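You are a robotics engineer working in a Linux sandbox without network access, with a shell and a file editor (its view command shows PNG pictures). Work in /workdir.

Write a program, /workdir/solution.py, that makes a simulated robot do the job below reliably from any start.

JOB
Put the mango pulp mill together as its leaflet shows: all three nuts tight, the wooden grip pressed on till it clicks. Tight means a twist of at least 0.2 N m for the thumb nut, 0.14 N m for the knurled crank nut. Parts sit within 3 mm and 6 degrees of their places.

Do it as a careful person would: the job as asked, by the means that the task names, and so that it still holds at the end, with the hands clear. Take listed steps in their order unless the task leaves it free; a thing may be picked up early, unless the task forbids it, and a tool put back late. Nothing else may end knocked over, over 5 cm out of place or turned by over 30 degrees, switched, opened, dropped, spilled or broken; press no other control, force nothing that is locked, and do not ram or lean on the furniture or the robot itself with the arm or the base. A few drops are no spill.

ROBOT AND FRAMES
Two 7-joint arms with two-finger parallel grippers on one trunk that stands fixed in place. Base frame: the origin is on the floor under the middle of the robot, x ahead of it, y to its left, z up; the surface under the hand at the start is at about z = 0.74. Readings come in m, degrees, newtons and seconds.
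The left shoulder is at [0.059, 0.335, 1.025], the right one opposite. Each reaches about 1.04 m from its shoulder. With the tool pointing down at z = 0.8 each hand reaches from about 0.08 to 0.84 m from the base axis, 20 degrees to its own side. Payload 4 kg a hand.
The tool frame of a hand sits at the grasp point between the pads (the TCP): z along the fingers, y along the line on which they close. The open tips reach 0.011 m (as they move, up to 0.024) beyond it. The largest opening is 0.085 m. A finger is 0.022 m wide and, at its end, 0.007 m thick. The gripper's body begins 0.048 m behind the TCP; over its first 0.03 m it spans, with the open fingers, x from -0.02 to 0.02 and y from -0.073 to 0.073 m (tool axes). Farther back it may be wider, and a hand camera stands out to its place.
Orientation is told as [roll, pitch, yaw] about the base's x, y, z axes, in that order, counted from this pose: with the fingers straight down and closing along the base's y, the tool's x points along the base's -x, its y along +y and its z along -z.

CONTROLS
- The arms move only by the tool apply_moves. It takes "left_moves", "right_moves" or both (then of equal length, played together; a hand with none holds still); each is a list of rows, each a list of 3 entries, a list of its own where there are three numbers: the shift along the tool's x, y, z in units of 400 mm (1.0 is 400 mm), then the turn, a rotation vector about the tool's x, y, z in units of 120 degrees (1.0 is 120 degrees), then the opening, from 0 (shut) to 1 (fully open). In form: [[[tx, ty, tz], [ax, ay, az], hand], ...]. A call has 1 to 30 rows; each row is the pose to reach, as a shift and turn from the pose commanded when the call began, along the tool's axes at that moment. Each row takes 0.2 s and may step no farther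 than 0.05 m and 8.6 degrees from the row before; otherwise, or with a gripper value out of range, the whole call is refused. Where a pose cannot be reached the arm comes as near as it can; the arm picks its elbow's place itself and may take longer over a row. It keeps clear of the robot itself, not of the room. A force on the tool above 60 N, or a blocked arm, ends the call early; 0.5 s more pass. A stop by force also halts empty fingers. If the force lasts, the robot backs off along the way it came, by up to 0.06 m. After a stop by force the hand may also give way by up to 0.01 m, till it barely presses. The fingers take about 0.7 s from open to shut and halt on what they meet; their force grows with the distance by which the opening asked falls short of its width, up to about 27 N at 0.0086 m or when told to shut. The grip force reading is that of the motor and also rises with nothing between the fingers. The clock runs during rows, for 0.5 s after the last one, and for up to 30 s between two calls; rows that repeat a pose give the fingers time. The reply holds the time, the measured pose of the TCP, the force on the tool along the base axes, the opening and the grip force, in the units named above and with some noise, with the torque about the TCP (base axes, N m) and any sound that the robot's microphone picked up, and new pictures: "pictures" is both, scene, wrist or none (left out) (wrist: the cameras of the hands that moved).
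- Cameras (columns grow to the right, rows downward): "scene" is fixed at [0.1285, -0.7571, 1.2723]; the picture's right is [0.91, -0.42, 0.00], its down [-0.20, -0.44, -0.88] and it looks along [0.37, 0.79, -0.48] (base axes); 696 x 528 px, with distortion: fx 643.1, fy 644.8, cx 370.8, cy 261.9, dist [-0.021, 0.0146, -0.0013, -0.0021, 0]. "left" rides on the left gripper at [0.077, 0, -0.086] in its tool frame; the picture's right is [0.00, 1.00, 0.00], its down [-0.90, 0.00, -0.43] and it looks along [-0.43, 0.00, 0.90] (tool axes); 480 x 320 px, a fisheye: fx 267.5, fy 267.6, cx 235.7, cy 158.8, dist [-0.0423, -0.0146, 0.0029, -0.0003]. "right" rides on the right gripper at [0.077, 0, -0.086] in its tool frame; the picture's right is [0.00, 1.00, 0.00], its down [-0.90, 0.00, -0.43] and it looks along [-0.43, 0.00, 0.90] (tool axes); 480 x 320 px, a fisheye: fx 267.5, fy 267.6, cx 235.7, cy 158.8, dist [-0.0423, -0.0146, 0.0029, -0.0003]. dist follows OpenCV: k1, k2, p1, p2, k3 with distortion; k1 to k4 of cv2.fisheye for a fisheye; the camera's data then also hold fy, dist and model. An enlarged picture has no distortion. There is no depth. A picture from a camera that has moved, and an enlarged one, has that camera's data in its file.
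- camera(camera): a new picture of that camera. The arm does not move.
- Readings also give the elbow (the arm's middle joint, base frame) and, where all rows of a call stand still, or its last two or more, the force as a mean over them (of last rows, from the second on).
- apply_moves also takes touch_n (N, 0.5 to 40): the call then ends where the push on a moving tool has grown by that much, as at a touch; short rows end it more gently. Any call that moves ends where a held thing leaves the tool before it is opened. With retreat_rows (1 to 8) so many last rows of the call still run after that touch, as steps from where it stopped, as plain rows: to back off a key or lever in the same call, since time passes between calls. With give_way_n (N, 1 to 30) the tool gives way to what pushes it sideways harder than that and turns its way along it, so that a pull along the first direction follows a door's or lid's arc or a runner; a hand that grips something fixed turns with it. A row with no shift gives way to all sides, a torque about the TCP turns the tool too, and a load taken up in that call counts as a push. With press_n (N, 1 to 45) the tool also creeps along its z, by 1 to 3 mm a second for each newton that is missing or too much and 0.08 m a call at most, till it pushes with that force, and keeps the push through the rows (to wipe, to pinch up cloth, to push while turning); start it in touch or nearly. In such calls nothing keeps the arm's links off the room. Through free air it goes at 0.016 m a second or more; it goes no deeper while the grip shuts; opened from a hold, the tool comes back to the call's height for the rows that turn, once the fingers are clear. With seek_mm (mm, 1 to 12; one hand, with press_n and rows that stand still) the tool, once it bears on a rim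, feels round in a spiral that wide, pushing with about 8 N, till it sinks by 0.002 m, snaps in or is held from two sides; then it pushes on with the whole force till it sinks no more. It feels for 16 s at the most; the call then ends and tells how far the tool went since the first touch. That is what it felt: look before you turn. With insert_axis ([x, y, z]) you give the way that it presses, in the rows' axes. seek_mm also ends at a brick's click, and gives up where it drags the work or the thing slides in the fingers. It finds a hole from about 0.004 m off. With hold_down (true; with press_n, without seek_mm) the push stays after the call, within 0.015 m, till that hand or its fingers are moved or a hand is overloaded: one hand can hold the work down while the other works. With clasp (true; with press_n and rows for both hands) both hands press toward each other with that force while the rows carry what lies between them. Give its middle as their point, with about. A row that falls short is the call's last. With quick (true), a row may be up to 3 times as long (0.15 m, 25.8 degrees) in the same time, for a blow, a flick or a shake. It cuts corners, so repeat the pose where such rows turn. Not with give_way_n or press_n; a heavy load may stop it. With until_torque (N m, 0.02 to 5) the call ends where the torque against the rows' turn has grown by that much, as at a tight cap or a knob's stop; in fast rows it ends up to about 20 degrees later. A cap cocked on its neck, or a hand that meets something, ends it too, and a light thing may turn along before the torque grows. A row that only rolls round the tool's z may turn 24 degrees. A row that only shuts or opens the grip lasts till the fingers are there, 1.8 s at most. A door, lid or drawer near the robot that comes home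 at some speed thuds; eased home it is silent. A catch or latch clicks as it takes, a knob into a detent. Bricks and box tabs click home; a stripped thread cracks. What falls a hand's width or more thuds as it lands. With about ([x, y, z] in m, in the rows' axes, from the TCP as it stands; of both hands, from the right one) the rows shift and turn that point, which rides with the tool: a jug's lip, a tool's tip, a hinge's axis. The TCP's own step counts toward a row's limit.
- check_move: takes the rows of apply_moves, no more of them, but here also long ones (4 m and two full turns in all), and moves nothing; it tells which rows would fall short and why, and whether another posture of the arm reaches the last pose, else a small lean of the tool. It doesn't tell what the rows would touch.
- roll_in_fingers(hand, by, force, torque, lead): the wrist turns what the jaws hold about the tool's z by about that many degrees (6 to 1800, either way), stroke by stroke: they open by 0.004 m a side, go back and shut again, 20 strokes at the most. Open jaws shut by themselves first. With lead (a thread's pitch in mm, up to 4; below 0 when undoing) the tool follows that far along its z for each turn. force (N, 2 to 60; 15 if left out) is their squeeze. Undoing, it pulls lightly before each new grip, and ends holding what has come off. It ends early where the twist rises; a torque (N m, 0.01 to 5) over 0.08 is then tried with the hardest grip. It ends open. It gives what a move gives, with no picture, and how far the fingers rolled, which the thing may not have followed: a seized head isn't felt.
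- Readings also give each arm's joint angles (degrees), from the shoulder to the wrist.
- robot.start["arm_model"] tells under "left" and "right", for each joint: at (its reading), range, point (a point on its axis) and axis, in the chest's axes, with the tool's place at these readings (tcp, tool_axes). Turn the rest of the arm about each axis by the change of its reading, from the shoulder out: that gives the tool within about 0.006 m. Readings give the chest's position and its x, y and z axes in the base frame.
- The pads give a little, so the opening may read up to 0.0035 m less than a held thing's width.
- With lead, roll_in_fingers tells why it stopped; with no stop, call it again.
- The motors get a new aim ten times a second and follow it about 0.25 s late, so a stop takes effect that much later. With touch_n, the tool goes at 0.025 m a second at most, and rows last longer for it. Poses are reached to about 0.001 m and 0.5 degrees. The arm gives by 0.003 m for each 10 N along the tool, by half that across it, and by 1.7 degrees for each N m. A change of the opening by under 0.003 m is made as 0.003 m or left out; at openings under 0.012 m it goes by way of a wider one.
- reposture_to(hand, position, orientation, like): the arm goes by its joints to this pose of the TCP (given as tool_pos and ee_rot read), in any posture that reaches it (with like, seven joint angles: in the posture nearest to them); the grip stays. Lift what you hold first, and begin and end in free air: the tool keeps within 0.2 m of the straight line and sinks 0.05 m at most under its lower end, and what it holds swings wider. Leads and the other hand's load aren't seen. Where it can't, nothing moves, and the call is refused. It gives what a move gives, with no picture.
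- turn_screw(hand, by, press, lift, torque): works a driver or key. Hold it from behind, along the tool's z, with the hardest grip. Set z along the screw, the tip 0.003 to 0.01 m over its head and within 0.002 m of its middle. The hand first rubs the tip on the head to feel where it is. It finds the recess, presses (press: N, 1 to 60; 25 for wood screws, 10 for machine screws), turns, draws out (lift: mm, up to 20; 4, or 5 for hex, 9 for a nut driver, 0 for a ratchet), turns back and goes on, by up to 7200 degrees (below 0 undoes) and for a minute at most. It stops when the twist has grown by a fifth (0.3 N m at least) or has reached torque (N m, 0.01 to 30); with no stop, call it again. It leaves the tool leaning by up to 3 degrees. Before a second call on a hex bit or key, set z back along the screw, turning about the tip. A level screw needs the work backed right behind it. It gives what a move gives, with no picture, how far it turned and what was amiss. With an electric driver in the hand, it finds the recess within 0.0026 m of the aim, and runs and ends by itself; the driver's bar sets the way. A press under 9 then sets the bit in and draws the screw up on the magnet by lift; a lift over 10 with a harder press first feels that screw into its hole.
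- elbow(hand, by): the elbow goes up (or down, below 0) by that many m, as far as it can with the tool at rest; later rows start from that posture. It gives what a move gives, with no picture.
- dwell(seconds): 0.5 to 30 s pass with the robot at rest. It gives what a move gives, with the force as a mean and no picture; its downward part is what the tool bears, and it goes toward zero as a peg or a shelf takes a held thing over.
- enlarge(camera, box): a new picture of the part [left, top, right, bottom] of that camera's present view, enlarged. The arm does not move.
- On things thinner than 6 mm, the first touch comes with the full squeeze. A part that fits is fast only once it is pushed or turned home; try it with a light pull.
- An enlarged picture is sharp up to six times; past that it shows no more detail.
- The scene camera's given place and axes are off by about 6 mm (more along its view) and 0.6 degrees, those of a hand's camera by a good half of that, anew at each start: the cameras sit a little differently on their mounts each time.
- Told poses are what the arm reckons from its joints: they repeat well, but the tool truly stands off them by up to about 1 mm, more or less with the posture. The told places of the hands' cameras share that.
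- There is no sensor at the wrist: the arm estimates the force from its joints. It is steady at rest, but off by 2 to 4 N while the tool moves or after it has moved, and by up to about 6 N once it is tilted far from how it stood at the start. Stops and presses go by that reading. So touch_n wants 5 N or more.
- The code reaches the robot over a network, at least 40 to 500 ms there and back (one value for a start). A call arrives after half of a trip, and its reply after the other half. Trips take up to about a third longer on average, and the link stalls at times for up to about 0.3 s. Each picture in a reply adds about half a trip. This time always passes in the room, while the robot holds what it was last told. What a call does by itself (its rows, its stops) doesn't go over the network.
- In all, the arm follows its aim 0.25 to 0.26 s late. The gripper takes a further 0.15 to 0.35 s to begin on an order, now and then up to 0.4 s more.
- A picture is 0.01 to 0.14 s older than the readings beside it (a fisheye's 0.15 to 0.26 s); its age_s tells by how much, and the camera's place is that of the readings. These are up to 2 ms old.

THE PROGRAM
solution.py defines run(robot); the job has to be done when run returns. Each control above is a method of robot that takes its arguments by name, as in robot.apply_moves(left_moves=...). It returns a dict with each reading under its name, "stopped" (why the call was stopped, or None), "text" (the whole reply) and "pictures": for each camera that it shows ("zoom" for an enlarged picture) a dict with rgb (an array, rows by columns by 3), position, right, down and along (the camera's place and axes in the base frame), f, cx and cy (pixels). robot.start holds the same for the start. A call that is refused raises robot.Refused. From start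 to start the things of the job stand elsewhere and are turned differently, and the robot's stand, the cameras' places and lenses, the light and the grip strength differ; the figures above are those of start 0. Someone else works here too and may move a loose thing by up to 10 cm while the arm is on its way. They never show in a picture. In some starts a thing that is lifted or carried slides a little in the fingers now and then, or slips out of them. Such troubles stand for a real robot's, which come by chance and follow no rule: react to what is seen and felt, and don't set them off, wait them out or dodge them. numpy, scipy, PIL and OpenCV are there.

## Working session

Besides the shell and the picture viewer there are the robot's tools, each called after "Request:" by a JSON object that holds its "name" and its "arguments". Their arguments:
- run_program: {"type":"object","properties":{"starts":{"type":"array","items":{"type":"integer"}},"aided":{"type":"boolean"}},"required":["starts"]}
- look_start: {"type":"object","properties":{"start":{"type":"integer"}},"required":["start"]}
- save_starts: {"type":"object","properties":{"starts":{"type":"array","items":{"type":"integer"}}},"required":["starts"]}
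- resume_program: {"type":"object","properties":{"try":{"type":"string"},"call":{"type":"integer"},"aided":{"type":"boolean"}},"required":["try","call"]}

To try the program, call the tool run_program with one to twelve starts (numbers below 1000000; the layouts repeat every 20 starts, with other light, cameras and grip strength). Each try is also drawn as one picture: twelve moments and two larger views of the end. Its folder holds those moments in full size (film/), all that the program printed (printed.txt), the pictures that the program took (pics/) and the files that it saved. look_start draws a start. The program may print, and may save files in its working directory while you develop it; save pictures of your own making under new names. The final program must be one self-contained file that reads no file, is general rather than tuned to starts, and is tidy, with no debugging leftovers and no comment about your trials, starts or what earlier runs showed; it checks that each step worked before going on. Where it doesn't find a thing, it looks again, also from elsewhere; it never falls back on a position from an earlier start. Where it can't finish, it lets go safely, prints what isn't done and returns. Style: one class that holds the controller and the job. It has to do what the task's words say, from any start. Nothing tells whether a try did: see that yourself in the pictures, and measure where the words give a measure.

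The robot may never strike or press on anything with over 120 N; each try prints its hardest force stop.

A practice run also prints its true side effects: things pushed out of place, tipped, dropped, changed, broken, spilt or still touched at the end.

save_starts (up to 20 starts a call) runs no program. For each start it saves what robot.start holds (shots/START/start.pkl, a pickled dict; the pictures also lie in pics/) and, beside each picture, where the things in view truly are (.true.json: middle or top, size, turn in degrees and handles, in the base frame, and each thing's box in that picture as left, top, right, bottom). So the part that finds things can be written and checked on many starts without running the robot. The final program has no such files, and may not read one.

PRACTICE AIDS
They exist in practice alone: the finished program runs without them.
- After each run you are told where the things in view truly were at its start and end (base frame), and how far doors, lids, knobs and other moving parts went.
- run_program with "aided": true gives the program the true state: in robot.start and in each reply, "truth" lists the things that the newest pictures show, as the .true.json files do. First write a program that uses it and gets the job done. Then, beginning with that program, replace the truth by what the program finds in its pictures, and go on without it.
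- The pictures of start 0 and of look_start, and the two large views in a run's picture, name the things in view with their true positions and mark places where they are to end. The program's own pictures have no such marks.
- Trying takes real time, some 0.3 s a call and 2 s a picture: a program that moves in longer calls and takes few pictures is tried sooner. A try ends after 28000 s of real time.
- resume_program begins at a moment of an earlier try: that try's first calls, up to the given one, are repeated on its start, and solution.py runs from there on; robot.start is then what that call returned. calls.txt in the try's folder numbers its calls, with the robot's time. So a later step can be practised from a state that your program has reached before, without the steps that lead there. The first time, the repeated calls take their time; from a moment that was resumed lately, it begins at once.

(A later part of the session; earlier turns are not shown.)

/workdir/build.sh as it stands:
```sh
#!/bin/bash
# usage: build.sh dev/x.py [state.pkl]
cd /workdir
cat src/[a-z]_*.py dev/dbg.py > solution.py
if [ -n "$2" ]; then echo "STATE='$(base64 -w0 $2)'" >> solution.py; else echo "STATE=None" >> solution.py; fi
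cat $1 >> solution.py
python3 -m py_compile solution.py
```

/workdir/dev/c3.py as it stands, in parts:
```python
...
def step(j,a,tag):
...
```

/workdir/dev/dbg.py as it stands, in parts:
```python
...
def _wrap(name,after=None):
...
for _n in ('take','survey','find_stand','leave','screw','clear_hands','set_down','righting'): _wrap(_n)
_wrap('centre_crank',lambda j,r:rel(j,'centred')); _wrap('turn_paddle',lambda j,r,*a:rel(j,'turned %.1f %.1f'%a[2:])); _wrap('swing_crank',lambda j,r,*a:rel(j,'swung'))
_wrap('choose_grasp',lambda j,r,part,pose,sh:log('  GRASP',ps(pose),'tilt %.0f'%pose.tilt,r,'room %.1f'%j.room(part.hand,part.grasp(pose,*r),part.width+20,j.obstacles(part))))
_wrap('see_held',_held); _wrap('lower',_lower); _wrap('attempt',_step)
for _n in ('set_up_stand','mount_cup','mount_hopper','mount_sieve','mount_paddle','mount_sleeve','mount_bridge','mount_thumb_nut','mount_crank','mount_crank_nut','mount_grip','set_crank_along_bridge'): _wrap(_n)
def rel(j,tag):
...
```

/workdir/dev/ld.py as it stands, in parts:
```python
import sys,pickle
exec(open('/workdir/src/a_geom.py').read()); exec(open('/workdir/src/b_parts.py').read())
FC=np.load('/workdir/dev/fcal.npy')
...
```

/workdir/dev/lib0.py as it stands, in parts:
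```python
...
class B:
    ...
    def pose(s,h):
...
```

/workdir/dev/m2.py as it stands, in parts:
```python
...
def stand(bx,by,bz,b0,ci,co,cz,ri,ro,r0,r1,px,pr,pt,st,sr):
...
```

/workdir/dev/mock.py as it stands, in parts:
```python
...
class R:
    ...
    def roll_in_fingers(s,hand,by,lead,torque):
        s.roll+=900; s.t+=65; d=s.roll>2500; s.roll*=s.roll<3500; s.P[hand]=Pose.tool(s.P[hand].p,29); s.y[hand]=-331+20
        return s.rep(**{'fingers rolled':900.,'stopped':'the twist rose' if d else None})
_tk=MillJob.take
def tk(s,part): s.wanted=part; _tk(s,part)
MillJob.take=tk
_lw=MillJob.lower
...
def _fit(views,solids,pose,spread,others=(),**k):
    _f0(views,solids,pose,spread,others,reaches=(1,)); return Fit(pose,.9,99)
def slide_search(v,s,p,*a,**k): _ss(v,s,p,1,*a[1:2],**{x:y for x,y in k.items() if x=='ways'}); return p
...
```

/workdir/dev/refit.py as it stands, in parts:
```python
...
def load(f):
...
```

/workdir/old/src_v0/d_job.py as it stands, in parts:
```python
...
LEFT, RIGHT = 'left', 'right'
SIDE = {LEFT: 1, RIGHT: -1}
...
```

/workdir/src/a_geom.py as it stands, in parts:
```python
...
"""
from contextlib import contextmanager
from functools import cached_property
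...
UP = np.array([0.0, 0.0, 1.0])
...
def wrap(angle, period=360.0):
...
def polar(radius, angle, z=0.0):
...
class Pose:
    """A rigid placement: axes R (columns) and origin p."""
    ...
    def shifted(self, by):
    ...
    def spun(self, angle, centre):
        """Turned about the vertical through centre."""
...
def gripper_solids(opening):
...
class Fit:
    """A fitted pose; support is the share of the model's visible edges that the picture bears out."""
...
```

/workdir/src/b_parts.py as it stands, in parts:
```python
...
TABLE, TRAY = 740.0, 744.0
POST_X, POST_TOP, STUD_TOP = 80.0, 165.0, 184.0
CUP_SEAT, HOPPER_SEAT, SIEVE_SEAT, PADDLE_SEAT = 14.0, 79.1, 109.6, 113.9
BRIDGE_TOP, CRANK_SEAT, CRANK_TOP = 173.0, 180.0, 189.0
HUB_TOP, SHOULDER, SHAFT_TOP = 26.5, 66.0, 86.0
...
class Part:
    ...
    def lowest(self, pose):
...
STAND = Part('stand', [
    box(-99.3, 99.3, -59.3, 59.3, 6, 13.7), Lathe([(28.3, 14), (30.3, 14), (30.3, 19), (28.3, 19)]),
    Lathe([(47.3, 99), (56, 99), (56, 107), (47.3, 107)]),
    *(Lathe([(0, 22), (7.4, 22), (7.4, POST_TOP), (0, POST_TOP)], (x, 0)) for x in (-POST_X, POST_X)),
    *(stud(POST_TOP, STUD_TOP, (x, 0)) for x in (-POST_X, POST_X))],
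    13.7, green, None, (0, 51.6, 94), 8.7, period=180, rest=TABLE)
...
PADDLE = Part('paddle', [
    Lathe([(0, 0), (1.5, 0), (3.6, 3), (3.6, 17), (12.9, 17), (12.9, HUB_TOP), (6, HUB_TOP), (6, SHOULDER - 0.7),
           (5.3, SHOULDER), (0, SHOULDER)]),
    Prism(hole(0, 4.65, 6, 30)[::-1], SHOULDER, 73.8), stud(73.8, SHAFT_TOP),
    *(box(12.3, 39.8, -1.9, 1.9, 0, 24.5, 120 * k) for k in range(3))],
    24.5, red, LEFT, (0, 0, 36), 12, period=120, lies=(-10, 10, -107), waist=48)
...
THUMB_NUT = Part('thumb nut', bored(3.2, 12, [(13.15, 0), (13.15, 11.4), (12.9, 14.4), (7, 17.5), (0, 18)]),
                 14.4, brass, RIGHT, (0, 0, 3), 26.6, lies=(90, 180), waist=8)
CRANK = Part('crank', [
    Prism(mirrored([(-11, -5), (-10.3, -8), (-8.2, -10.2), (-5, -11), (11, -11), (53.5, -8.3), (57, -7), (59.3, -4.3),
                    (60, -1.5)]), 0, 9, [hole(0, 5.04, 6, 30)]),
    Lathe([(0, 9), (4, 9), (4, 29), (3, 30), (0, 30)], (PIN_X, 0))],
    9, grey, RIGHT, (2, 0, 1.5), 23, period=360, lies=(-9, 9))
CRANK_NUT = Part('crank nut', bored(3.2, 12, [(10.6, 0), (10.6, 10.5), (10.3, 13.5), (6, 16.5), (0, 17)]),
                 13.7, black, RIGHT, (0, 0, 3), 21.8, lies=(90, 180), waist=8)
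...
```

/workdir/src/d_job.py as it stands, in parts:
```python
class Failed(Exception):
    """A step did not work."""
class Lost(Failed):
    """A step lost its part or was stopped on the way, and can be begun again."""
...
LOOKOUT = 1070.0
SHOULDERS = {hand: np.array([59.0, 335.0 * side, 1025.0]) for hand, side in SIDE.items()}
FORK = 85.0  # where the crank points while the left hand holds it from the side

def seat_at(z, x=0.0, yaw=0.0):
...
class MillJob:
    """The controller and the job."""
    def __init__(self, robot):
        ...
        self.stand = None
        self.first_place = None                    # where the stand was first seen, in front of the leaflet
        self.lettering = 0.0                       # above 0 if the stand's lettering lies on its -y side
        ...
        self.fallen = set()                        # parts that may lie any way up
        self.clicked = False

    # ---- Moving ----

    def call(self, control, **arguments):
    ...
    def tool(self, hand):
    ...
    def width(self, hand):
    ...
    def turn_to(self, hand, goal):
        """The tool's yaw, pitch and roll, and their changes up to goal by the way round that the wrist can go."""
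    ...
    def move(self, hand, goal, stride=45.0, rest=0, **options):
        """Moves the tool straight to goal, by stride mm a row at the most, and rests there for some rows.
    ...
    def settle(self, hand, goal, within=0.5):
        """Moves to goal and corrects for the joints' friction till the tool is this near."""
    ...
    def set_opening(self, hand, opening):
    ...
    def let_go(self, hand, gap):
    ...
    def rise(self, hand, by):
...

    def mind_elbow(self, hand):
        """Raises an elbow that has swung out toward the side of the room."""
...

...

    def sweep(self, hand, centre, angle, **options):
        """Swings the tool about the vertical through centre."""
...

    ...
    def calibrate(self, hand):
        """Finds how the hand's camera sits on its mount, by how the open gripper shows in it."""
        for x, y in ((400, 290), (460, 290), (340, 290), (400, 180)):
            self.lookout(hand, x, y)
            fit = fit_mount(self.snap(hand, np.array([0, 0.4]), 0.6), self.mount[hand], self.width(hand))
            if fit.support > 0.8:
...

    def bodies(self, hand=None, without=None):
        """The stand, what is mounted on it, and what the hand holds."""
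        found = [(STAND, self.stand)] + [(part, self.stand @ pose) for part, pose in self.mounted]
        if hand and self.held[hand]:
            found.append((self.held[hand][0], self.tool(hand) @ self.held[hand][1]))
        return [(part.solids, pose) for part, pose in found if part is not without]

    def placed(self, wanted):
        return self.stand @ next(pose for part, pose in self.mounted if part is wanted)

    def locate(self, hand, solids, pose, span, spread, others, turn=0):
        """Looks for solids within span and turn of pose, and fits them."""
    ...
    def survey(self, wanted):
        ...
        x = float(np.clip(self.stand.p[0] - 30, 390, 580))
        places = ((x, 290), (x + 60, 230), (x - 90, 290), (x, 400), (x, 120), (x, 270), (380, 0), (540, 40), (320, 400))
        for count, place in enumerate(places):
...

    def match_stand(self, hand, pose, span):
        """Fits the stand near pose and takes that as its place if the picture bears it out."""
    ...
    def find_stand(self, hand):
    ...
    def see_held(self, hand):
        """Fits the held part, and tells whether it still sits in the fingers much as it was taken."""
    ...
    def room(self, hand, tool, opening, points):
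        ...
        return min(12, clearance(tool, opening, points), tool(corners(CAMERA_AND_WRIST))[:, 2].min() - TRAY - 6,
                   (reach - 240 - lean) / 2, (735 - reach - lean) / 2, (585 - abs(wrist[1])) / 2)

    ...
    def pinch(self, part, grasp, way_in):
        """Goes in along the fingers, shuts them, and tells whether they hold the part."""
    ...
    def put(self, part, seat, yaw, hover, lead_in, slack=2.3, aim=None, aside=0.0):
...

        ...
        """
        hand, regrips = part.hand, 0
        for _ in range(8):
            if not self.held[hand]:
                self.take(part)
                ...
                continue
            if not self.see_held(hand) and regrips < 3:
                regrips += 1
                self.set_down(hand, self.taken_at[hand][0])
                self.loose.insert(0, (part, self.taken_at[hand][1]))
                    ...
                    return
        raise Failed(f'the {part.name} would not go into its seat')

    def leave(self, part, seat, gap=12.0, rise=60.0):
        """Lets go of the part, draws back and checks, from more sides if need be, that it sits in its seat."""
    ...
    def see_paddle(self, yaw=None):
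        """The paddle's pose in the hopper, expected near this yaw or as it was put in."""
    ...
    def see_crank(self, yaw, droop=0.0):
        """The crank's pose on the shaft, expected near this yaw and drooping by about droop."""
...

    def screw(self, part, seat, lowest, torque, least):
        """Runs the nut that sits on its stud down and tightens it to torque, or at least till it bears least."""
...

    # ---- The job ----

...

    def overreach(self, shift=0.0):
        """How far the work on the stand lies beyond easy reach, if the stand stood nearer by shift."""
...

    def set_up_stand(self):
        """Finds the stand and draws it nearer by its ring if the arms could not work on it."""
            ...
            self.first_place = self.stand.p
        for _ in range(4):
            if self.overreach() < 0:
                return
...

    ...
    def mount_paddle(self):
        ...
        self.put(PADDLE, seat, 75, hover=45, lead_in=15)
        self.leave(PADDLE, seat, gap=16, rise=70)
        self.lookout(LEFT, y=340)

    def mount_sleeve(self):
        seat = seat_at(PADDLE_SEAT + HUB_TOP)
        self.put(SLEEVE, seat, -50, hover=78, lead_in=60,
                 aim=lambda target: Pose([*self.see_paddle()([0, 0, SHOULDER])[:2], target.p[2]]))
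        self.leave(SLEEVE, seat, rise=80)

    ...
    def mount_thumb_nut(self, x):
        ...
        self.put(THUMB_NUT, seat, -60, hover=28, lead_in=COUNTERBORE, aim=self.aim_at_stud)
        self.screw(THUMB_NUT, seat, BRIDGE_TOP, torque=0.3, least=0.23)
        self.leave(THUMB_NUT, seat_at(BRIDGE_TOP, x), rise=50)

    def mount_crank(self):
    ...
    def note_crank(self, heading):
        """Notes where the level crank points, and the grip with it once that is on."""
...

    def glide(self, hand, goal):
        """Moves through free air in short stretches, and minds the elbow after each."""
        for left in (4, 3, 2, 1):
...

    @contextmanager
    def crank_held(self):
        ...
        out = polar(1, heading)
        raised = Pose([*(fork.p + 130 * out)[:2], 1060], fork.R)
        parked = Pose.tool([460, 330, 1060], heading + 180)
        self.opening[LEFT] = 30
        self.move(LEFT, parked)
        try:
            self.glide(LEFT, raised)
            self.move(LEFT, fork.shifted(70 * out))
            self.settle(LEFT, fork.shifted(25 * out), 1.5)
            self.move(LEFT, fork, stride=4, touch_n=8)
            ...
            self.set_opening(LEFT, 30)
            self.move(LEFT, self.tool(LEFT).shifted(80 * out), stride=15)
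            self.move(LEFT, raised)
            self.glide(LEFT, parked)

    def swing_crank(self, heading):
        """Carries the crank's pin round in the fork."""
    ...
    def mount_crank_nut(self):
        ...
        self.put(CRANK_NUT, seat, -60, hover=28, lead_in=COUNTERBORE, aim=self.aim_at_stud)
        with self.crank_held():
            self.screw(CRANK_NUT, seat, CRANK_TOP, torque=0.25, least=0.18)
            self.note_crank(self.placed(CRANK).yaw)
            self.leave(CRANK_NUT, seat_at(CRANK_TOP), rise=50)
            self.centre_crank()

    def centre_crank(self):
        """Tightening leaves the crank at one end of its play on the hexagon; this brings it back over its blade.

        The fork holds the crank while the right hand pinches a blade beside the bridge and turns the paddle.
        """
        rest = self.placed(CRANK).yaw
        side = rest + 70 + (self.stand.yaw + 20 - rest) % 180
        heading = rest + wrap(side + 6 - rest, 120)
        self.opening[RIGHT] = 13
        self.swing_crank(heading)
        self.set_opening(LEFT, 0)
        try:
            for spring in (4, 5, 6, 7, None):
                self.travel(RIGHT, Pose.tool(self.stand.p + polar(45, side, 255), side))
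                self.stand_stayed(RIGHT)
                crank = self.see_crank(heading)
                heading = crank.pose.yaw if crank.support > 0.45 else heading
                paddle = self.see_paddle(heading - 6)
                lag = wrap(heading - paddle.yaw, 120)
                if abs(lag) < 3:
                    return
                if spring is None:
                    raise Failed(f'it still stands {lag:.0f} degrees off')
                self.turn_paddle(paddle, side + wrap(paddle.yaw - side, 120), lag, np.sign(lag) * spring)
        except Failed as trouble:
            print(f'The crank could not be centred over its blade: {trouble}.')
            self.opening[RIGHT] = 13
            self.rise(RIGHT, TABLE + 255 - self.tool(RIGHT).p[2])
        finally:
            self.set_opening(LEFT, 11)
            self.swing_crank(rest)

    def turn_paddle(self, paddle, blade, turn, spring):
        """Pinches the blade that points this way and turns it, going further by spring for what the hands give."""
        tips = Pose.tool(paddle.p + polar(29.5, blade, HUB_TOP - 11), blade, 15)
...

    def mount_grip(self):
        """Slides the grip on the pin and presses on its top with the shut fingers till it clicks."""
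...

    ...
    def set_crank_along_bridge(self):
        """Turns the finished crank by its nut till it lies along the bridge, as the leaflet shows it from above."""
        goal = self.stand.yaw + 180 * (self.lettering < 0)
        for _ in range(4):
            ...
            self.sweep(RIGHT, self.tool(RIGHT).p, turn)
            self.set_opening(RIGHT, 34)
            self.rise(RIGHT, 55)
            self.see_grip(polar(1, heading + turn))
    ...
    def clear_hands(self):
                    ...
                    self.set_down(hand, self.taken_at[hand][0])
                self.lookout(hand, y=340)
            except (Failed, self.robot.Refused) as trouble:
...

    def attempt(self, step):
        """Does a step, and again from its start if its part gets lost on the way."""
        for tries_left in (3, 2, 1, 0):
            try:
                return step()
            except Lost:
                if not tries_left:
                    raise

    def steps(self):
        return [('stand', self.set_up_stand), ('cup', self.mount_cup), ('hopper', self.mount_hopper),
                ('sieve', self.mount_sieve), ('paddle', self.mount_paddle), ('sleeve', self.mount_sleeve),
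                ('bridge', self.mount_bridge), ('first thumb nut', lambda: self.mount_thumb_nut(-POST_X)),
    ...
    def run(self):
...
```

```bash
cd /workdir && python3 - <<'E'
import pickle,numpy as np
for S in range(20):
    st=pickle.load(open(f'shots/{S}/start.pkl','rb'))
    print(S,st['left_tool_pos'],st['left_elbow'],st['right_tool_pos'],st['right_elbow'])
E
for s in 13 18 19; do sed -n '1,/MOUNT_CUP/p' runs/020_start$s/log.txt | grep " l " | sed 's/F \[.*el/el/' | cut -c1-120; done; sed -n '/MOUNT_CRANK_NUT/,/SCREW/p' runs/020_start19/log.txt | grep " l " | sed 's/F \[.*el/el/' | cut -c1-120;  sed -n '/MOUNT_CUP/,/MOUNT_SLEEVE/p' runs/020_start13/log.txt | grep " l " | sed 's/F \[.*el/el/; s/{.*}//' | awk '{printf "%s %s %s %s>%s; ", $5,$6,$7,$11,$14}' | cut -c1-2600
```

```text
0 [0.5097, 0.1873, 1.0238] [0.2529, 0.3569, 1.3979] [0.4065, -0.2152, 1.0925] [0.1671, -0.418, 1.422]
1 [0.5049, 0.2, 1.0368] [0.241, 0.3619, 1.403] [0.5148, -0.1733, 1.0341] [0.2719, -0.3687, 1.386]
2 [0.5154, 0.172, 1.0163] [0.28, 0.3728, 1.381] [0.3987, -0.2295, 1.112] [0.147, -0.4191, 1.427]
3 [0.5171, 0.1657, 1.0131] [0.275, 0.355, 1.3859] [0.416, -0.1946, 1.0823] [0.1911, -0.4129, 1.4161]
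4 [0.456, 0.0618, 1.1107] [0.1938, 0.2349, 1.4118] [0.4552, -0.2961, 1.0329] [0.2339, -0.5188, 1.358]
5 [0.4548, 0.0675, 1.0969] [0.218, 0.2741, 1.411] [0.4635, -0.2838, 1.0606] [0.2273, -0.4911, 1.3762]
6 [0.4312, 0.1586, 1.0756] [0.2131, 0.3831, 1.4131] [0.4754, -0.2633, 1.0239] [0.2391, -0.465, 1.3809]
7 [0.4352, 0.1488, 1.0972] [0.1741, 0.322, 1.4301] [0.4156, -0.1977, 1.081] [0.1699, -0.392, 1.4259]
8 [0.4792, 0.2553, 1.0554] [0.202, 0.394, 1.416] [0.4246, -0.1767, 1.1097] [0.1701, -0.362, 1.4301]
9 [0.4223, 0.1814, 1.1045] [0.1459, 0.3291, 1.437] [0.425, -0.1763, 1.061] [0.177, -0.3619, 1.4281]
10 [0.5397, 0.0606, 1.0961] [0.2908, 0.2501, 1.3672] [0.446, -0.3104, 1.102] [0.185, -0.486, 1.3951]
11 [0.5018, 0.2083, 1.0149] [0.252, 0.3859, 1.3949] [0.4614, -0.2872, 1.0455] [0.233, -0.5028, 1.3669]
12 [0.532, 0.1095, 1.0038] [0.2949, 0.308, 1.3731] [0.4647, -0.2826, 1.0789] [0.2169, -0.477, 1.3869]
13 [0.4558, 0.0608, 1.1121] [0.2651, 0.3089, 1.3921] [0.4345, -0.3937, 1.1003] [0.144, -0.274, 1.4329]
14 [0.4479, 0.1052, 1.1082] [0.2032, 0.3029, 1.4201] [0.405, -0.2178, 1.1056] [0.1621, -0.4181, 1.4242]
15 [0.4562, 0.0626, 1.1115] [0.215, 0.2641, 1.411] [0.4732, -0.2677, 1.0735] [0.2412, -0.48, 1.374]
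16 [0.4369, 0.1426, 1.0927] [0.1981, 0.346, 1.422] [0.5079, -0.3671, 1.0253] [0.2271, -0.241, 1.4009]
17 [0.4533, 0.0733, 1.0284] [0.222, 0.2739, 1.4088] [0.5057, -0.3711, 1.0027] [0.2331, -0.2391, 1.3968]
18 [0.4285, 0.168, 1.1029] [0.1679, 0.3429, 1.4311] [0.4937, -0.228, 1.0576] [0.2501, -0.4259, 1.3879]
19 [0.5129, 0.1794, 1.0105] [0.259, 0.3498, 1.3949] [0.4946, -0.2252, 1.0629] [0.241, -0.41, 1.396]
  #4 t15 l apply  (399.9 289.1 1070.4 | 0.0 9.9 15.0) el 157 400 1428
  #6 t19 l apply  (430.1 60.7 1069.4 | 0.2 5.9 15.1) el 266 314 1391
  #3 t6 l apply  (400.1 289.6 1070.0 | 0.0 10.1 14.9) el 151 368 1434
  #5 t10 l apply  (429.9 59.9 1069.6 | 0.2 5.7 15.1) el 244 295 1402
  #3 t5 l apply  (400.1 290.3 1069.8 | -0.2 10.0 14.8) el 151 375 1433
  #5 t8 l apply  (430.4 59.8 1068.9 | 0.4 5.5 15.1) el 250 298 1399
  #236 t773 l apply  (446.6 331.9 1061.7 | 0.1 2.3 -152.8) el 132 377 1437
  #237 t776 l apply  (460.2 330.4 1060.7 | 0.1 0.2 -95.2) el 154 369 1433
  #238 t777 l apply  (437.2 303.6 1061.1 | -0.2 -18.6 -95.2) el 143 390 1433
  #239 t779 l apply  (413.9 276.3 1060.4 | 0.0 -37.3 -95.3) el 145 414 1428
  #240 t780 l apply  (391.2 249.0 1060.4 | 0.0 -56.6 -95.2) el 163 455 1413
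  #241 t782 l apply  (368.2 221.1 1059.8 | 0.2 -74.8 -95.1) el 190 513 1381
  #242 t783 l elbow {'by': 0.2} (368.6 221.3 1059.4 | 0.2 -74.7 -95.1) el 200 494 1387 left hand out of reach, approache
  #243 t785 l apply  (361.6 162.7 948.6 | 0.4 -75.1 -95.5) el 288 527 1319
  #244 t787 l apply  (358.9 117.0 949.5 | -0.7 -74.9 -94.6) el 304 506 1319
  #245 t789 l apply {'touch_n': 8} (356.8 92.3 948.5 | -0.7 -74.9 -94.7) el 313 500 1315
  #246 t790 l apply  (356.8 92.4 948.5 | -0.7 -74.9 -94.6) el 313 500 1315
(398.1 289.9 1069.5 14.9)>400; (300.3 85.2 967.4 34.7)>321; (300.3 86.6 842.4 35.3)>273; (300.7 85.9 827.5 35.3)>264; (300.1 85.5 811.8 34.8)>253; (300.3 85.2 812.3 34.8)>253; (299.8 84.4 1009.8 34.8)>328; (428.0 -79.9 1009.1 55.9)>199; (427.9 -79.4 933.3 55.9)>192; (427.7 -80.4 845.7 56.0)>175; (427.8 -81.5 832.8 56.5)>171; (428.3 -80.8 825.2 56.0)>169; (428.1 -80.6 825.6 56.0)>169; (427.9 -80.9 955.3 56.0)>196; (427.7 -80.7 967.0 56.0)>197; (421.4 259.8 966.9 35.0)>392; (420.7 258.5 857.9 35.1)>410; (422.9 256.5 842.8 35.1)>408; (426.2 254.0 821.1 35.1)>403; (426.3 253.9 821.4 35.1)>404; (425.9 254.0 1019.5 35.1)>382; (381.8 -48.8 1019.3 55.9)>266; (383.8 -49.5 946.5 55.9)>247; (382.3 -48.8 923.7 56.3)>243; (382.1 -50.4 911.6 56.3)>237; (382.5 -50.6 895.9 55.8)>231; (381.8 -50.2 896.2 55.9)>232; (382.3 -50.4 985.9 55.9)>261; (310.0 210.7 967.7 35.3)>346; (311.3 210.5 805.4 34.8)>332; (311.7 209.9 791.1 34.8)>320; (311.8 211.2 773.9 35.2)>305; (311.9 210.8 774.2 35.2)>305; (311.7 210.8 972.6 35.2)>349; (428.4 -80.1 971.2 56.1)>203; (427.8 -79.4 939.6 56.0)>199; (428.9 -79.8 905.6 56.6)>194; (427.9 -79.7 891.5 56.0)>191; (428.2 -80.4 879.6 56.1)>188; (428.2 -80.4 879.6 56.0)>188; (428.2 -80.8 970.0 56.0)>202; (429.5 86.8 966.8 35.1)>325; (430.2 85.9 875.0 35.2)>308; (430.5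 85.1 860.4 35.2)>306; (430.4 86.2 804.6 34.7)>289; (430.3 86.2 804.7 34.7)>289; (430.5 85.0 1003.2 34.7)>327; (428.2 -80.6 1002.5 90.4)>193; (427.8 -80.1 959.7 90.3)>189; (427.9 -79.7 945.1 90.8)>187; (428.2 -80.3 932.5 90.8)>184; (428.3 -80.7 913.6 90.3)>182; (428.2 -80.7 913.6 90.3)>182; (428.4 -81.2 983.3 90.3)>191; (403.2 274.4 1059.2 27.0)>467; (398.5 285.3 1076.8 17.6)>456; (397.9 288.8 1071.1 15.1)>466; (459.1 231.2 1068.9 15.1)>437; (308.3 290.2 1069.8 15.0)>468; (398.2 400.1 1069.7 15.0)>512; (399.1 399.7 1070.0 15.0)>420; (397.2 120.1 1069.1 15.0)>352; (398.7 270.2 1071.1 15.0)>394; (379.4 0.4 1070.0 15.0)>284; (540.4 39.1 1070.0 14.8)>266; (319.3 400.1 1070.5 15.2)>407; (400.2 339.5 1070.3 14.7)>408; 
```

```bash
cd /workdir && cat runs/*/log.txt | grep "roll_" | sed 's/.*strokes: [0-9]*//; s/hardest press.*//; s/stops so far.*//' | sort | uniq -c | sort -rn | cut -c1-250; grep "roll_\|^STEP" runs/026_start19/log.txt | sed 's/(.*fingers rolled/ rolled/' | cut -c1-200 | head -48
```

```text
     65 
     45  stopped: the twist at the wrist rose to the torque asked for
      5  stopped: the jaws are shut, and hold nothing
      1  stopped: the grip shut on nothing
      1  stopped: it turns too hard, or the strokes slip, at about 0.32 N m
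      1  stopped: it turns too hard, or the strokes slip, at about 0.31 N m
      1  stopped: it turns too hard, or the strokes slip, at about 0.30 N m
STEP eased A tool -55 Mz 0.25 nut-pad 97 lag 5 thumb -129.0 FL 2.9 rolled None None
STEP in tool -125 Mz 0.37 nut-pad 39 lag 6 thumb -129.0 FL 6.7 rolled None None
STEP in tool -145 Mz 0.34 nut-pad 35 lag 5 thumb -129.0 FL 7.3 rolled None None
STEP after dwell tool -165 Mz 0.14 nut-pad 35 lag 6 thumb -129.0 FL 5.3 rolled None None
STEP unload tool -157 Mz -0.03 nut-pad 35 lag 6 thumb -129.0 FL 0.7 rolled None None
STEP after unload tool 173 Mz 0.20 nut-pad 15 lag 5 thumb -129.0 FL 4.9 rolled None None
STEP after regrip tool -115 Mz 0.32 nut-pad -1 lag 6 thumb -129.0 FL 5.0 rolled None None
STEP on tool -140 Mz 0.36 nut-pad -19 lag 6 thumb -129.0 FL 6.6 rolled None None
STEP on tool -164 Mz 0.27 nut-pad -29 lag 6 thumb -129.0 FL 6.7 rolled None None
STEP eased B tool -55 Mz 0.00 nut-pad 94 lag 3 thumb -129.0 FL 1.4 rolled None None
STEP in tool -124 Mz 0.32 nut-pad 38 lag 3 thumb -129.0 FL 6.3 rolled None None
STEP in tool -144 Mz 0.50 nut-pad 36 lag 3 thumb -129.0 FL 6.4 rolled None None
STEP after regrip tool -114 Mz 0.24 nut-pad 14 lag 3 thumb -129.0 FL 4.8 rolled None None
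STEP on tool -140 Mz 0.31 nut-pad -10 lag 3 thumb -129.0 FL 6.2 rolled None None
STEP on tool -165 Mz 0.25 nut-pad -13 lag 3 thumb -129.0 FL 5.0 rolled None None
STEP eased C tool -55 Mz 0.16 nut-pad 92 lag 0 thumb -129.0 FL 1.8 rolled None None
STEP in tool -124 Mz 0.24 nut-pad 27 lag 0 thumb -129.0 FL 3.6 rolled None None
STEP in tool -145 Mz 0.32 nut-pad 10 lag 1 thumb -129.0 FL 4.5 rolled None None
  #272 t1137 r roll_ {'by': 300, 'lead': 1.0, 'torque': 0.25}  rolled: 212.0 strokes: 4 stopped: the twist at the wrist rose to the torque asked for
STEP roll 0.25 tool 168 Mz 0.06 nut-pad -31 lag 0 thumb -129.0 FL 1.2 rolled 212.0 the twist at the wrist r
  #275 t1152 r roll_ {'by': 300, 'lead': 1.0, 'torque': 0.25}  rolled: 30.0 strokes: 2 stopped: the twist at the wrist rose to the torque asked for
STEP roll 0.25 tool 128 Mz 0.18 nut-pad -32 lag 0 thumb -129.0 FL 2.1 rolled 30.0 the twist at the wrist r
  #279 t1184 r roll_ {'by': 300, 'lead': 1.0, 'torque': 0.35}  rolled: 116.0 strokes: 4 stopped: it turns too hard, or the strokes slip, at about 0.31 N m
STEP roll 0.35 tool 174 Mz 0.06 nut-pad -36 lag 0 thumb -129.0 FL 1.8 rolled 116.0 it turns too hard, or th
STEP eased D tool -55 Mz 0.06 nut-pad 82 lag -4 thumb -129.0 FL 2.3 rolled None None
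STEP in tool -125 Mz 0.40 nut-pad 35 lag -4 thumb -129.0 FL 7.2 rolled None None
STEP in tool -145 Mz 0.33 nut-pad 34 lag -4 thumb -129.0 FL 5.4 rolled None None
  #291 t1237 r roll_ {'by': 300, 'lead': 1.0, 'torque': 0.4}  rolled: 230.0 strokes: 4 stopped: it turns too hard, or the strokes slip, at about 0.30 N m
STEP roll 0.4 tool 127 Mz -0.02 nut-pad -30 lag -3 thumb -129.0 FL 2.5 rolled 230.0 it turns too hard, or th
  #294 t1268 r roll_ {'by': 300, 'lead': 1.0, 'torque': 0.4}  rolled: 117.0 strokes: 4 stopped: it turns too hard, or the strokes slip, at about 0.32 N m
STEP roll 0.4 tool 165 Mz 0.01 nut-pad -35 lag -3 thumb -129.0 FL 3.4 rolled 117.0 it turns too hard, or th
STEP thumb tool -150 Mz -0.15 nut-pad -35 lag -3 thumb -129.0 FL 2.9 rolled None None
STEP thumb on tool -160 Mz 0.32 nut-pad -35 lag -3 thumb -129.0 FL 2.9 rolled None None
STEP thumb on tool -170 Mz 0.22 nut-pad -35 lag -3 thumb -129.0 FL 2.9 rolled None None
STEP thumb on tool -180 Mz 0.17 nut-pad -35 lag -3 thumb -129.0 FL 3.2 rolled None None
STEP thumb tool -168 Mz -0.21 nut-pad -35 lag -3 thumb -129.0 FL 3.2 rolled None None
STEP thumb tool -157 Mz -0.10 nut-pad -34 lag -3 thumb -129.0 FL 3.1 rolled None None
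STEP thumb tool -144 Mz 0.05 nut-pad -35 lag -3 thumb -128.0 FL 3.1 rolled None None
STEP thumb tool -133 Mz -0.14 nut-pad -35 lag -3 thumb -127.0 FL 3.1 rolled None None
STEP thumb tool -120 Mz -0.21 nut-pad -35 lag -3 thumb -126.0 FL 3.2 rolled None None
STEP thumb tool -109 Mz -0.23 nut-pad -34 lag -3 thumb -126.0 FL 3.2 rolled None None
STEP thumb tool -97 Mz -0.24 nut-pad -34 lag -3 thumb -125.0 FL 3.2 rolled None None
STEP thumb tool -85 Mz -0.29 nut-pad -35 lag -3 thumb -124.0 FL 3.2 rolled None None
STEP thumb tool -73 Mz -0.16 nut-pad -35 lag -3 thumb -123.0 FL 3.2 rolled None None
STEP thumb tool -84 Mz 0.20 nut-pad -35 lag -3 thumb -124.0 FL 3.1 rolled None None
STEP thumb tool -96 Mz 0.08 nut-pad -35 lag -3 thumb -125.0 FL 3.2 rolled None None
STEP thumb tool -108 Mz 0.04 nut-pad -35 lag -3 thumb -125.0 FL 3.1 rolled None None
STEP thumb tool -120 Mz 0.24 nut-pad -35 lag -3 thumb -125.0 FL 3.1 rolled None None
```

```bash
cd /workdir && mkdir -p old/v20 && cp src/* old/v20/ && python3 - <<'E'
import re
p='src/d_job.py'; s=open(p).read()
def rep(a,b,n=1):
    global s
    assert s.count(a)==n,(s.count(a),a)
    s=s.replace(a,b)
def cut(start,end,new):
    global s
    i=s.index(start); j=s.index(end,i); s=s[:i]+new+s[j:]

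rep("FORK = 85.0  #","SIDE_ROOM = {LEFT: 490.0, RIGHT: 570.0}  # how far out from the stand an elbow may swing; there is a wall on the left\nFORK = 85.0  #")
rep("self.first_place = None                    # where","self.first_place = np.array([450.0, 0.0, TABLE])  # where")
rep("        self.clicked = False\n\n    # ---- Moving","        self.lag = 0.0                             # how far the crank stands anticlockwise of its blade\n        self.clicked = False\n\n    # ---- Moving")
cut("    def mind_elbow(self, hand):","    def sweep(self",'''    def spare(self, hand, y):
        """How far y lies within the room that the arm has on its own side."""
        return SIDE_ROOM[hand] - SIDE[hand] * (y - self.first_place[1])

    def glide(self, hand, goal, rest=0):
        """Moves through free air, in stretches too short to swing the elbow out of its room, and raises it there."""
        for most in range(10, 0, -1):
            if self.spare(hand, self.reading[hand + '_elbow'][1] * 1000) < 0:
                self.call('elbow', hand=hand, by=0.2)
            here = self.tool(hand)
            way, (angles, turn) = goal.p - here.p, self.turn_to(hand, goal)
            swing = max(0, SIDE[hand] * way[1]) + 0.3 * np.linalg.norm(way) + 3 * np.abs(turn).sum()
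            stretches = min(most, 1 + swing // (60 + max(0, self.spare(hand, self.reading[hand + '_elbow'][1] * 1000))))
            self.move(hand, Pose.tool(here.p + way / stretches, *(angles + turn / stretches)), rest=rest * (stretches == 1))
            if stretches == 1:
                return

    def travel(self, hand, goal):
        """Rises till the hand and its load clear the mill, crosses over and comes down to goal."""
        here = self.tool(hand)
        top = max([STUD_TOP] + [pose.p[2] + part.height for part, pose in self.mounted])
        load = here.p[2] - self.held[hand][0].lowest(here @ self.held[hand][1]) if self.held[hand] else 0
        height = TABLE + top + 18 + max(25, load)
        if here.p[2] < height - 5:
            self.glide(hand, Pose([*here.p[:2], height], here.R))
        if height > goal.p[2] + 5:
            self.glide(hand, Pose([*goal.p[:2], height], goal.R))
        self.glide(hand, goal, rest=3)

    def lookout(self, hand, x=400.0, out=290.0):
        """Takes the hand high over a place that lies this far out from the stand toward its own side."""
        place = [x, self.first_place[1] + SIDE[hand] * out, LOOKOUT]
        self.travel(hand, Pose.tool(place, SIDE[hand] * 15, np.clip((470 - x) / 7, 0, 20)))

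''')
rep('''        for x, y in ((400, 290), (460, 290), (340, 290), (400, 180)):
            self.lookout(hand, x, y)
''','''        for place in ((400, 290), (460, 290), (340, 290), (400, 180)):
            self.lookout(hand, *place)
''')
cut('''    def bodies(self, hand=None''','''    def placed(''','''    def bodies(self, hand=None, without=None):
        """The stand and what is mounted on it, and for a hand also what it holds and the other hand."""
        found = [(STAND, self.stand)] + [(part, self.stand @ pose) for part, pose in self.mounted]
        if hand and self.held[hand]:
            found.append((self.held[hand][0], self.tool(hand) @ self.held[hand][1]))
        hands = [(gripper_solids(self.width(other)), self.tool(other)) for other in SIDE if hand and other != hand]
        return [(part.solids, pose) for part, pose in found if part is not without] + hands

''')
rep("places = ((x, 290), (x + 60, 230), (x - 90, 290), (x, 400), (x, 120), (x, 270), (380, 0), (540, 40), (320, 400))",
    "places = ((x, 275), (x + 60, 220), (x - 90, 275), (x, 380), (x, 120), (x, 255), (380, 0), (540, 40), (320, 380))")
rep("(585 - abs(wrist[1])) / 2)","(self.spare(hand, wrist[1]) + 30) / 2)")
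# put: regrip after refusals
rep("        hand, regrips = part.hand, 0\n        for _ in range(8):\n","        hand, regrips, misses = part.hand, 0, 0\n        for _ in range(9):\n")
rep("            if not self.see_held(hand) and regrips < 3:\n                regrips += 1\n","            if (not self.see_held(hand) or misses == 2) and regrips < 3:\n                regrips, misses = regrips + 1, 0\n")
rep("                    return\n        raise Failed(f'the {part.name} would not go into its seat')","                    return\n            misses += 1\n        raise Failed(f'the {part.name} would not go into its seat')")
cut("    def screw(self, part","    # ---- The job",'''    def screw(self, part, axis, bottom, run):
        """Turns the nut between the fingers down its stud, by about run mm to the height bottom, and tightens it.

        A nut can stick for a moment before it is tight, so the twist has to stop the wrist three times running.
        """
        torque, least = TORQUES[part]
        to_go, stops = 360.0 * run, 0
        for _ in range(14):
            self.settle(RIGHT, part.grasp(Pose([*axis[:2], TABLE + bottom + max(0, to_go / 360)]), self.tool(RIGHT).yaw), 0.7)
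            overdue = to_go < -740
            reply = self.call('roll_in_fingers', hand=RIGHT, lead=1.0, torque=least if overdue else torque,
                              by=1100.0 if overdue else float(np.clip(to_go + 740, 180, 1100)))
            self.opening[RIGHT] = self.width(RIGHT)
            to_go -= reply.get('fingers rolled', 0.0)
            why = str(reply['stopped'])
            if 'nothing' in why:
                self.fallen.add(part)
                raise Lost(f'the {part.name} came off its stud')
            stops = stops + 1 if ('twist' in why or 'too hard' in why) and to_go < 460 else 0
            if stops == 3:
                return
        raise Failed(f'the {part.name} did not get tight')

    def run_down(self, part, seat, bottom):
        """Lets go of the nut that has been set on its stud at seat, screws it tight and checks where it sits."""
        axis = (self.tool(RIGHT) @ self.held[RIGHT][1]).p
        self.let_go(RIGHT, 8)
        self.screw(part, axis, bottom, seat.p[2] - bottom)
        self.leave(part, seat_at(bottom, seat.p[0]), rise=50)

    def pinch_crank_nut(self, yaw):
        """Comes down over the mounted crank nut and shuts the fingers on it."""
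        grasp = CRANK_NUT.grasp(self.stand @ seat_at(CRANK_TOP), yaw)
        self.opening[RIGHT] = 34
        self.travel(RIGHT, grasp.shifted(45 * UP))
        fit = self.locate(RIGHT, CRANK_NUT.solids, self.placed(CRANK_NUT), 3, [2, 2, 0, 0, 0, 0], self.bodies(RIGHT, CRANK_NUT))
        if fit.support > 0.55:
            grasp = Pose([*fit.pose.p[:2], grasp.p[2]], grasp.R)
        if not self.pinch(CRANK_NUT, grasp, 18):
            raise Lost('the fingers missed the crank nut')

''')
rep("FORK = 85.0  #","TORQUES = {THUMB_NUT: (0.3, 0.23), CRANK_NUT: (0.25, 0.18)}  # N m: the one asked for, and the least that will do\nFORK = 85.0  #")
cut("    def set_up_stand(self):","        for _ in range(4):\n            if self.overreach()",'''    def find_bearings(self):
        self.calibrate(RIGHT)
        self.calibrate(LEFT)
        self.find_stand(LEFT)
        self.first_place = self.stand.p

    def set_up_stand(self):
        """Draws the stand nearer by its ring if the arms could not work on it."""
''')
rep("        self.leave(PADDLE, seat, gap=16, rise=70)\n        self.lookout(LEFT, y=340)\n","        self.leave(PADDLE, seat, gap=16, rise=70)\n")
rep("        seat = seat_at(PADDLE_SEAT + HUB_TOP)\n","        seat = seat_at(PADDLE_SEAT + HUB_TOP)\n        self.lookout(LEFT, out=320)\n")
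rep('''        self.screw(THUMB_NUT, seat, BRIDGE_TOP, torque=0.3, least=0.23)
        self.leave(THUMB_NUT, seat_at(BRIDGE_TOP, x), rise=50)
''','''        self.run_down(THUMB_NUT, seat, BRIDGE_TOP)
''')
cut("    def glide(self, hand, goal):\n        \"\"\"Moves through free air in short","    @contextmanager","")
rep("raised = Pose([*(fork.p + 130 * out)[:2], 1060], fork.R)\n        parked = Pose.tool([460, 330, 1060], heading + 180)",
    "raised = Pose([*(fork.p + 110 * out)[:2], 1060], fork.R)\n        parked = Pose.tool([460, self.first_place[1] + 310, 1060], heading + 180)")
rep("        self.move(LEFT, parked)\n","        self.glide(LEFT, parked)\n")
rep("            self.move(LEFT, fork.shifted(70 * out))\n","            self.glide(LEFT, fork.shifted(60 * out))\n")
rep("            self.move(LEFT, self.tool(LEFT).shifted(80 * out), stride=15)\n            self.move(LEFT, raised)\n",
    "            self.move(LEFT, self.tool(LEFT).shifted(50 * out), stride=15)\n            self.glide(LEFT, raised)\n")
cut("        with self.crank_held():\n            self.screw(","    def mount_grip(self):",'''        with self.crank_held():
            self.run_down(CRANK_NUT, seat, CRANK_TOP)
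            self.note_crank(self.placed(CRANK).yaw)
            self.attempt(self.centre_crank)

    def see_lag(self):
        """Measures how far the crank in the fork stands from its blade, by another blade, seen from beside the bridge."""
        heading, back = self.placed(CRANK).yaw, FORK - 180
        blade = max(heading + 120, heading - 120, key=lambda blade: abs(wrap(blade - self.stand.yaw, 180)))
        self.travel(RIGHT, Pose.tool(self.stand.p + polar(45, back, 255), back))
        self.match_stand(RIGHT, self.stand, 4)
        crank = self.see_crank(heading)
        self.note_crank(crank.pose.yaw if crank.support > 0.45 else heading)
        side = polar(45, blade + wrap(self.stand.yaw + 90 - blade, 180))
        self.travel(RIGHT, Pose.tool(self.stand.p + side + polar(77, back, 255), back))
        self.lag = wrap(self.placed(CRANK).yaw - self.see_paddle(heading - 3).yaw, 120)

    def centre_crank(self):
        """Tightening leaves the crank at one end of its play on the hexagon; this brings it back over its blade.

        The nut is eased, the fork carries the crank round on the resting paddle, and the nut is tightened again.
        """
        for rounds_left in (4, 3, 2, 1, 0):
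            self.set_opening(LEFT, 0)
            self.see_lag()
            if abs(self.lag) < 3.5 or not rounds_left:
                return
            self.pinch_crank_nut(-190)
            axis = self.tool(RIGHT).p
            try:
                self.sweep(RIGHT, axis, 110)
                self.move(RIGHT, self.tool(RIGHT).shifted(-1.5 * UP), stride=1, rest=2)
                self.swing_crank(self.placed(CRANK).yaw - self.lag)
                self.set_opening(LEFT, 11)
                self.sweep(RIGHT, axis, -65)
            finally:
                self.set_opening(RIGHT, 32)
                self.screw(CRANK_NUT, axis, CRANK_TOP, 0.1)

''')
cut("        goal = self.stand.yaw + 180 * (self.lettering < 0)","            self.set_opening(RIGHT, 34)\n            self.rise(RIGHT, 55)",'''        goal = self.stand.yaw + 180 * (self.lettering < 0) + self.lag / 2
        for _ in range(5):
            heading = self.placed(CRANK).yaw
            turn = np.clip(wrap(goal - heading), -130, 130)
            if abs(turn) < 2.5:
                return
            self.pinch_crank_nut(-140 - turn / 2 + wrap(heading + 140 + turn / 2, 180))
            self.sweep(RIGHT, self.tool(RIGHT).p, turn)
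''')
rep("self.lookout(hand, y=340)","self.lookout(hand, out=320)")
cut("    def attempt(self, step):","    def steps(self):",'''    def attempt(self, step):
        """Does a step, and again from its start if it is cut short before its part is mounted."""
        count = len(self.mounted)
        for tries_left in (3, 2, 1, 0):
            try:
                return step()
            except Lost:
                if not tries_left or len(self.mounted) > count:
                    raise

''')
rep("return [('stand', self.set_up_stand), ('cup', self.mount_cup), ('hopper', self.mount_hopper),\n                ('sieve'","return [('finding the stand', self.find_bearings), ('stand', self.set_up_stand),\n                ('cup', self.mount_cup), ('hopper', self.mount_hopper), ('sieve'")
open(p,'w').write(s)
p='dev/dbg.py'; s=open(p).read()
rep("_wrap('turn_paddle',lambda j,r,*a:rel(j,'turned %.1f %.1f'%a[2:]));","_wrap('see_lag',lambda j,r:rel(j,'lag seen %.1f heading %.1f'%(j.lag,j.placed(CRANK).yaw)));")
rep("for _n in ('set_up_stand',","for _n in ('find_bearings','pinch_crank_nut','set_up_stand',")
open(p,'w').write(s)
E
sed -n '/def steps/,$p' src/d_job.py; ./build.sh dev/empty.py && python3 dev/mock.py 7; grep -c '^  #' /tmp/mock/log.txt; grep '!!!' /tmp/mock/log.txt | head
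```

```text
    def steps(self):
        return [('finding the stand', self.find_bearings), ('stand', self.set_up_stand),
                ('cup', self.mount_cup), ('hopper', self.mount_hopper), ('sieve', self.mount_sieve), ('paddle', self.mount_paddle), ('sleeve', self.mount_sleeve),
                ('bridge', self.mount_bridge), ('first thumb nut', lambda: self.mount_thumb_nut(-POST_X)),
                ('second thumb nut', lambda: self.mount_thumb_nut(POST_X)), ('crank', self.mount_crank),
                ('crank nut', self.mount_crank_nut), ('grip', self.mount_grip),
                ('turning the crank along the bridge', self.set_crank_along_bridge)]

    def run(self):
        steps = self.steps()
        try:
            while steps:
                self.attempt(steps[0][1])
                steps.pop(0)
            print('The mill is put together.')
        except (Failed, self.robot.Refused) as trouble:
            print(f'Stopped because {trouble}. Not done: {", ".join(name for name, _ in steps)}.')
        self.clear_hands()


def run(robot):
    MillJob(robot).run()
Stopped because the thumb nut did not get tight. Not done: first thumb nut, second thumb nut, crank, crank nut, grip, turning the crank along the bridge.
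168
!!! screw Failed the thumb nut did not get tight
```

```bash
cd /workdir && python3 - <<'E'
p='src/d_job.py'; s=open(p).read()
def rep(a,b,n=1):
    global s
    assert s.count(a)==n,(s.count(a),a)
    s=s.replace(a,b)
def cut(start,end,new):
    global s
    i=s.index(start); j=s.index(end,i); s=s[:i]+new+s[j:]
rep("            self.attempt(self.centre_crank)\n","            self.centre_crank()\n")
cut("    def centre_crank(self):","    def mount_grip(self):",'''    def centre_crank(self):
        """Tightening leaves the crank at one end of its play on the hexagon; this brings it back over its blade."""
        tight = True
        for rounds_left in (5, 4, 3, 2, 1, 0):
            with suppress(Lost):
                self.set_opening(RIGHT, 34)
                self.set_opening(LEFT, 0)
                self.see_lag()
                if not rounds_left or (tight and abs(self.lag) < 3.5):
                    break
                tight = False
                self.shift_crank(-self.lag)
                tight = True
        if not tight:
            raise Failed('the crank nut did not get tight again')

    def shift_crank(self, turn):
        """Eases the nut, carries the crank round on the resting paddle with the shut fork, and tightens again."""
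        self.pinch_crank_nut(-190)
        axis = self.tool(RIGHT).p
        self.sweep(RIGHT, axis, 110)
        self.move(RIGHT, self.tool(RIGHT).shifted(-1.5 * UP), stride=1, rest=2)
        self.swing_crank(self.placed(CRANK).yaw + turn)
        self.set_opening(LEFT, 11)
        self.sweep(RIGHT, axis, -65)
        self.set_opening(RIGHT, 32)
        self.screw(CRANK_NUT, axis, CRANK_TOP, 0.1)

''')
rep("from contextlib import contextmanager","",0)
cut("        return [('finding the stand'","    def run(self):",'''        return [('finding the stand', self.find_bearings), ('stand', self.set_up_stand), ('cup', self.mount_cup),
                ('hopper', self.mount_hopper), ('sieve', self.mount_sieve), ('paddle', self.mount_paddle),
                ('sleeve', self.mount_sleeve), ('bridge', self.mount_bridge),
                ('first thumb nut', lambda: self.mount_thumb_nut(-POST_X)),
                ('second thumb nut', lambda: self.mount_thumb_nut(POST_X)), ('crank', self.mount_crank),
                ('crank nut', self.mount_crank_nut), ('grip', self.mount_grip),
                ('turning the crank along the bridge', self.set_crank_along_bridge)]

''')
open(p,'w').write(s)
p='src/a_geom.py'; s=open(p).read()
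rep("from contextlib import contextmanager","from contextlib import contextmanager, suppress")
open(p,'w').write(s)
p='dev/dbg.py'; s=open(p).read()
rep("_wrap('see_lag',","_wrap('shift_crank',lambda j,r,*a:rel(j,'shifted')); _wrap('see_lag',")
open(p,'w').write(s)
p='dev/mock.py'; s=open(p).read()
rep("s.roll*=s.roll<3500","s.roll*=s.roll<4400")
rep("return Fit(pose,.9,99)","return Fit(pose.spun(-4,pose.p) if solids is PADDLE.solids and _JOB[0].lag==0 else pose,.9,99)")
open(p,'w').write(s)
E
./build.sh dev/empty.py && python3 dev/mock.py 7; grep -c '^  #' /tmp/mock/log.txt; grep '!!!' /tmp/mock/log.txt | head; grep REL /tmp/mock/log.txt | cut -c1-60; tail -3 /tmp/mock/log.txt | cut -c1-150
```

```text
Stopped because the fingers missed the crank nut. Not done: turning the crank along the bridge.
326
!!! pinch_crank_nut Lost the fingers missed the crank nut
!!! pinch_crank_nut Lost the fingers missed the crank nut
!!! pinch_crank_nut Lost the fingers missed the crank nut
!!! pinch_crank_nut Lost the fingers missed the crank nut
REL lag seen 7.0 heading 77.0 stand nan crank nan paddle nan
REL swung stand nan crank nan paddle nan nut nan sieve nan c
REL shifted stand nan crank nan paddle nan nut nan sieve nan
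REL lag seen 3.0 heading 70.0 stand nan crank nan paddle nan
REL centred stand nan crank nan paddle nan nut nan sieve nan
  #433 t2052 r apply  (524.0 -145.7 1027.3 | 0.0 3.3 -78.3) F [0, 0, 0] Mz 0 w 41.8 j67 0 92 el 200 -400 1300 
  #434 t2054 r apply  (462.0 -252.3 1048.7 | 0.0 6.7 -46.7) F [0, 0, 0] Mz 0 w 41.8 j67 0 123 el 200 -400 1300 
  #435 t2057 r apply  (400.0 -359.0 1070.0 | 0.0 10.0 -15.0) F [0, 0, 0] Mz 0 w 41.8 j67 0 155 el 200 -400 1300 
```

```bash
cd /workdir && python3 - <<'E'
p='dev/mock.py'; s=open(p).read()
s=s.replace("_tk=MillJob.take\ndef tk(s,part): s.wanted=part; _tk(s,part)\nMillJob.take=tk","_tk=MillJob.pinch\ndef tk(s,part,*a): s.wanted=part; return _tk(s,part,*a)\nMillJob.pinch=tk")
open(p,'w').write(s)
E
./build.sh dev/empty.py && python3 dev/mock.py 7; grep '!!!' /tmp/mock/log.txt | head -5
```

```text
The mill is put together.
```

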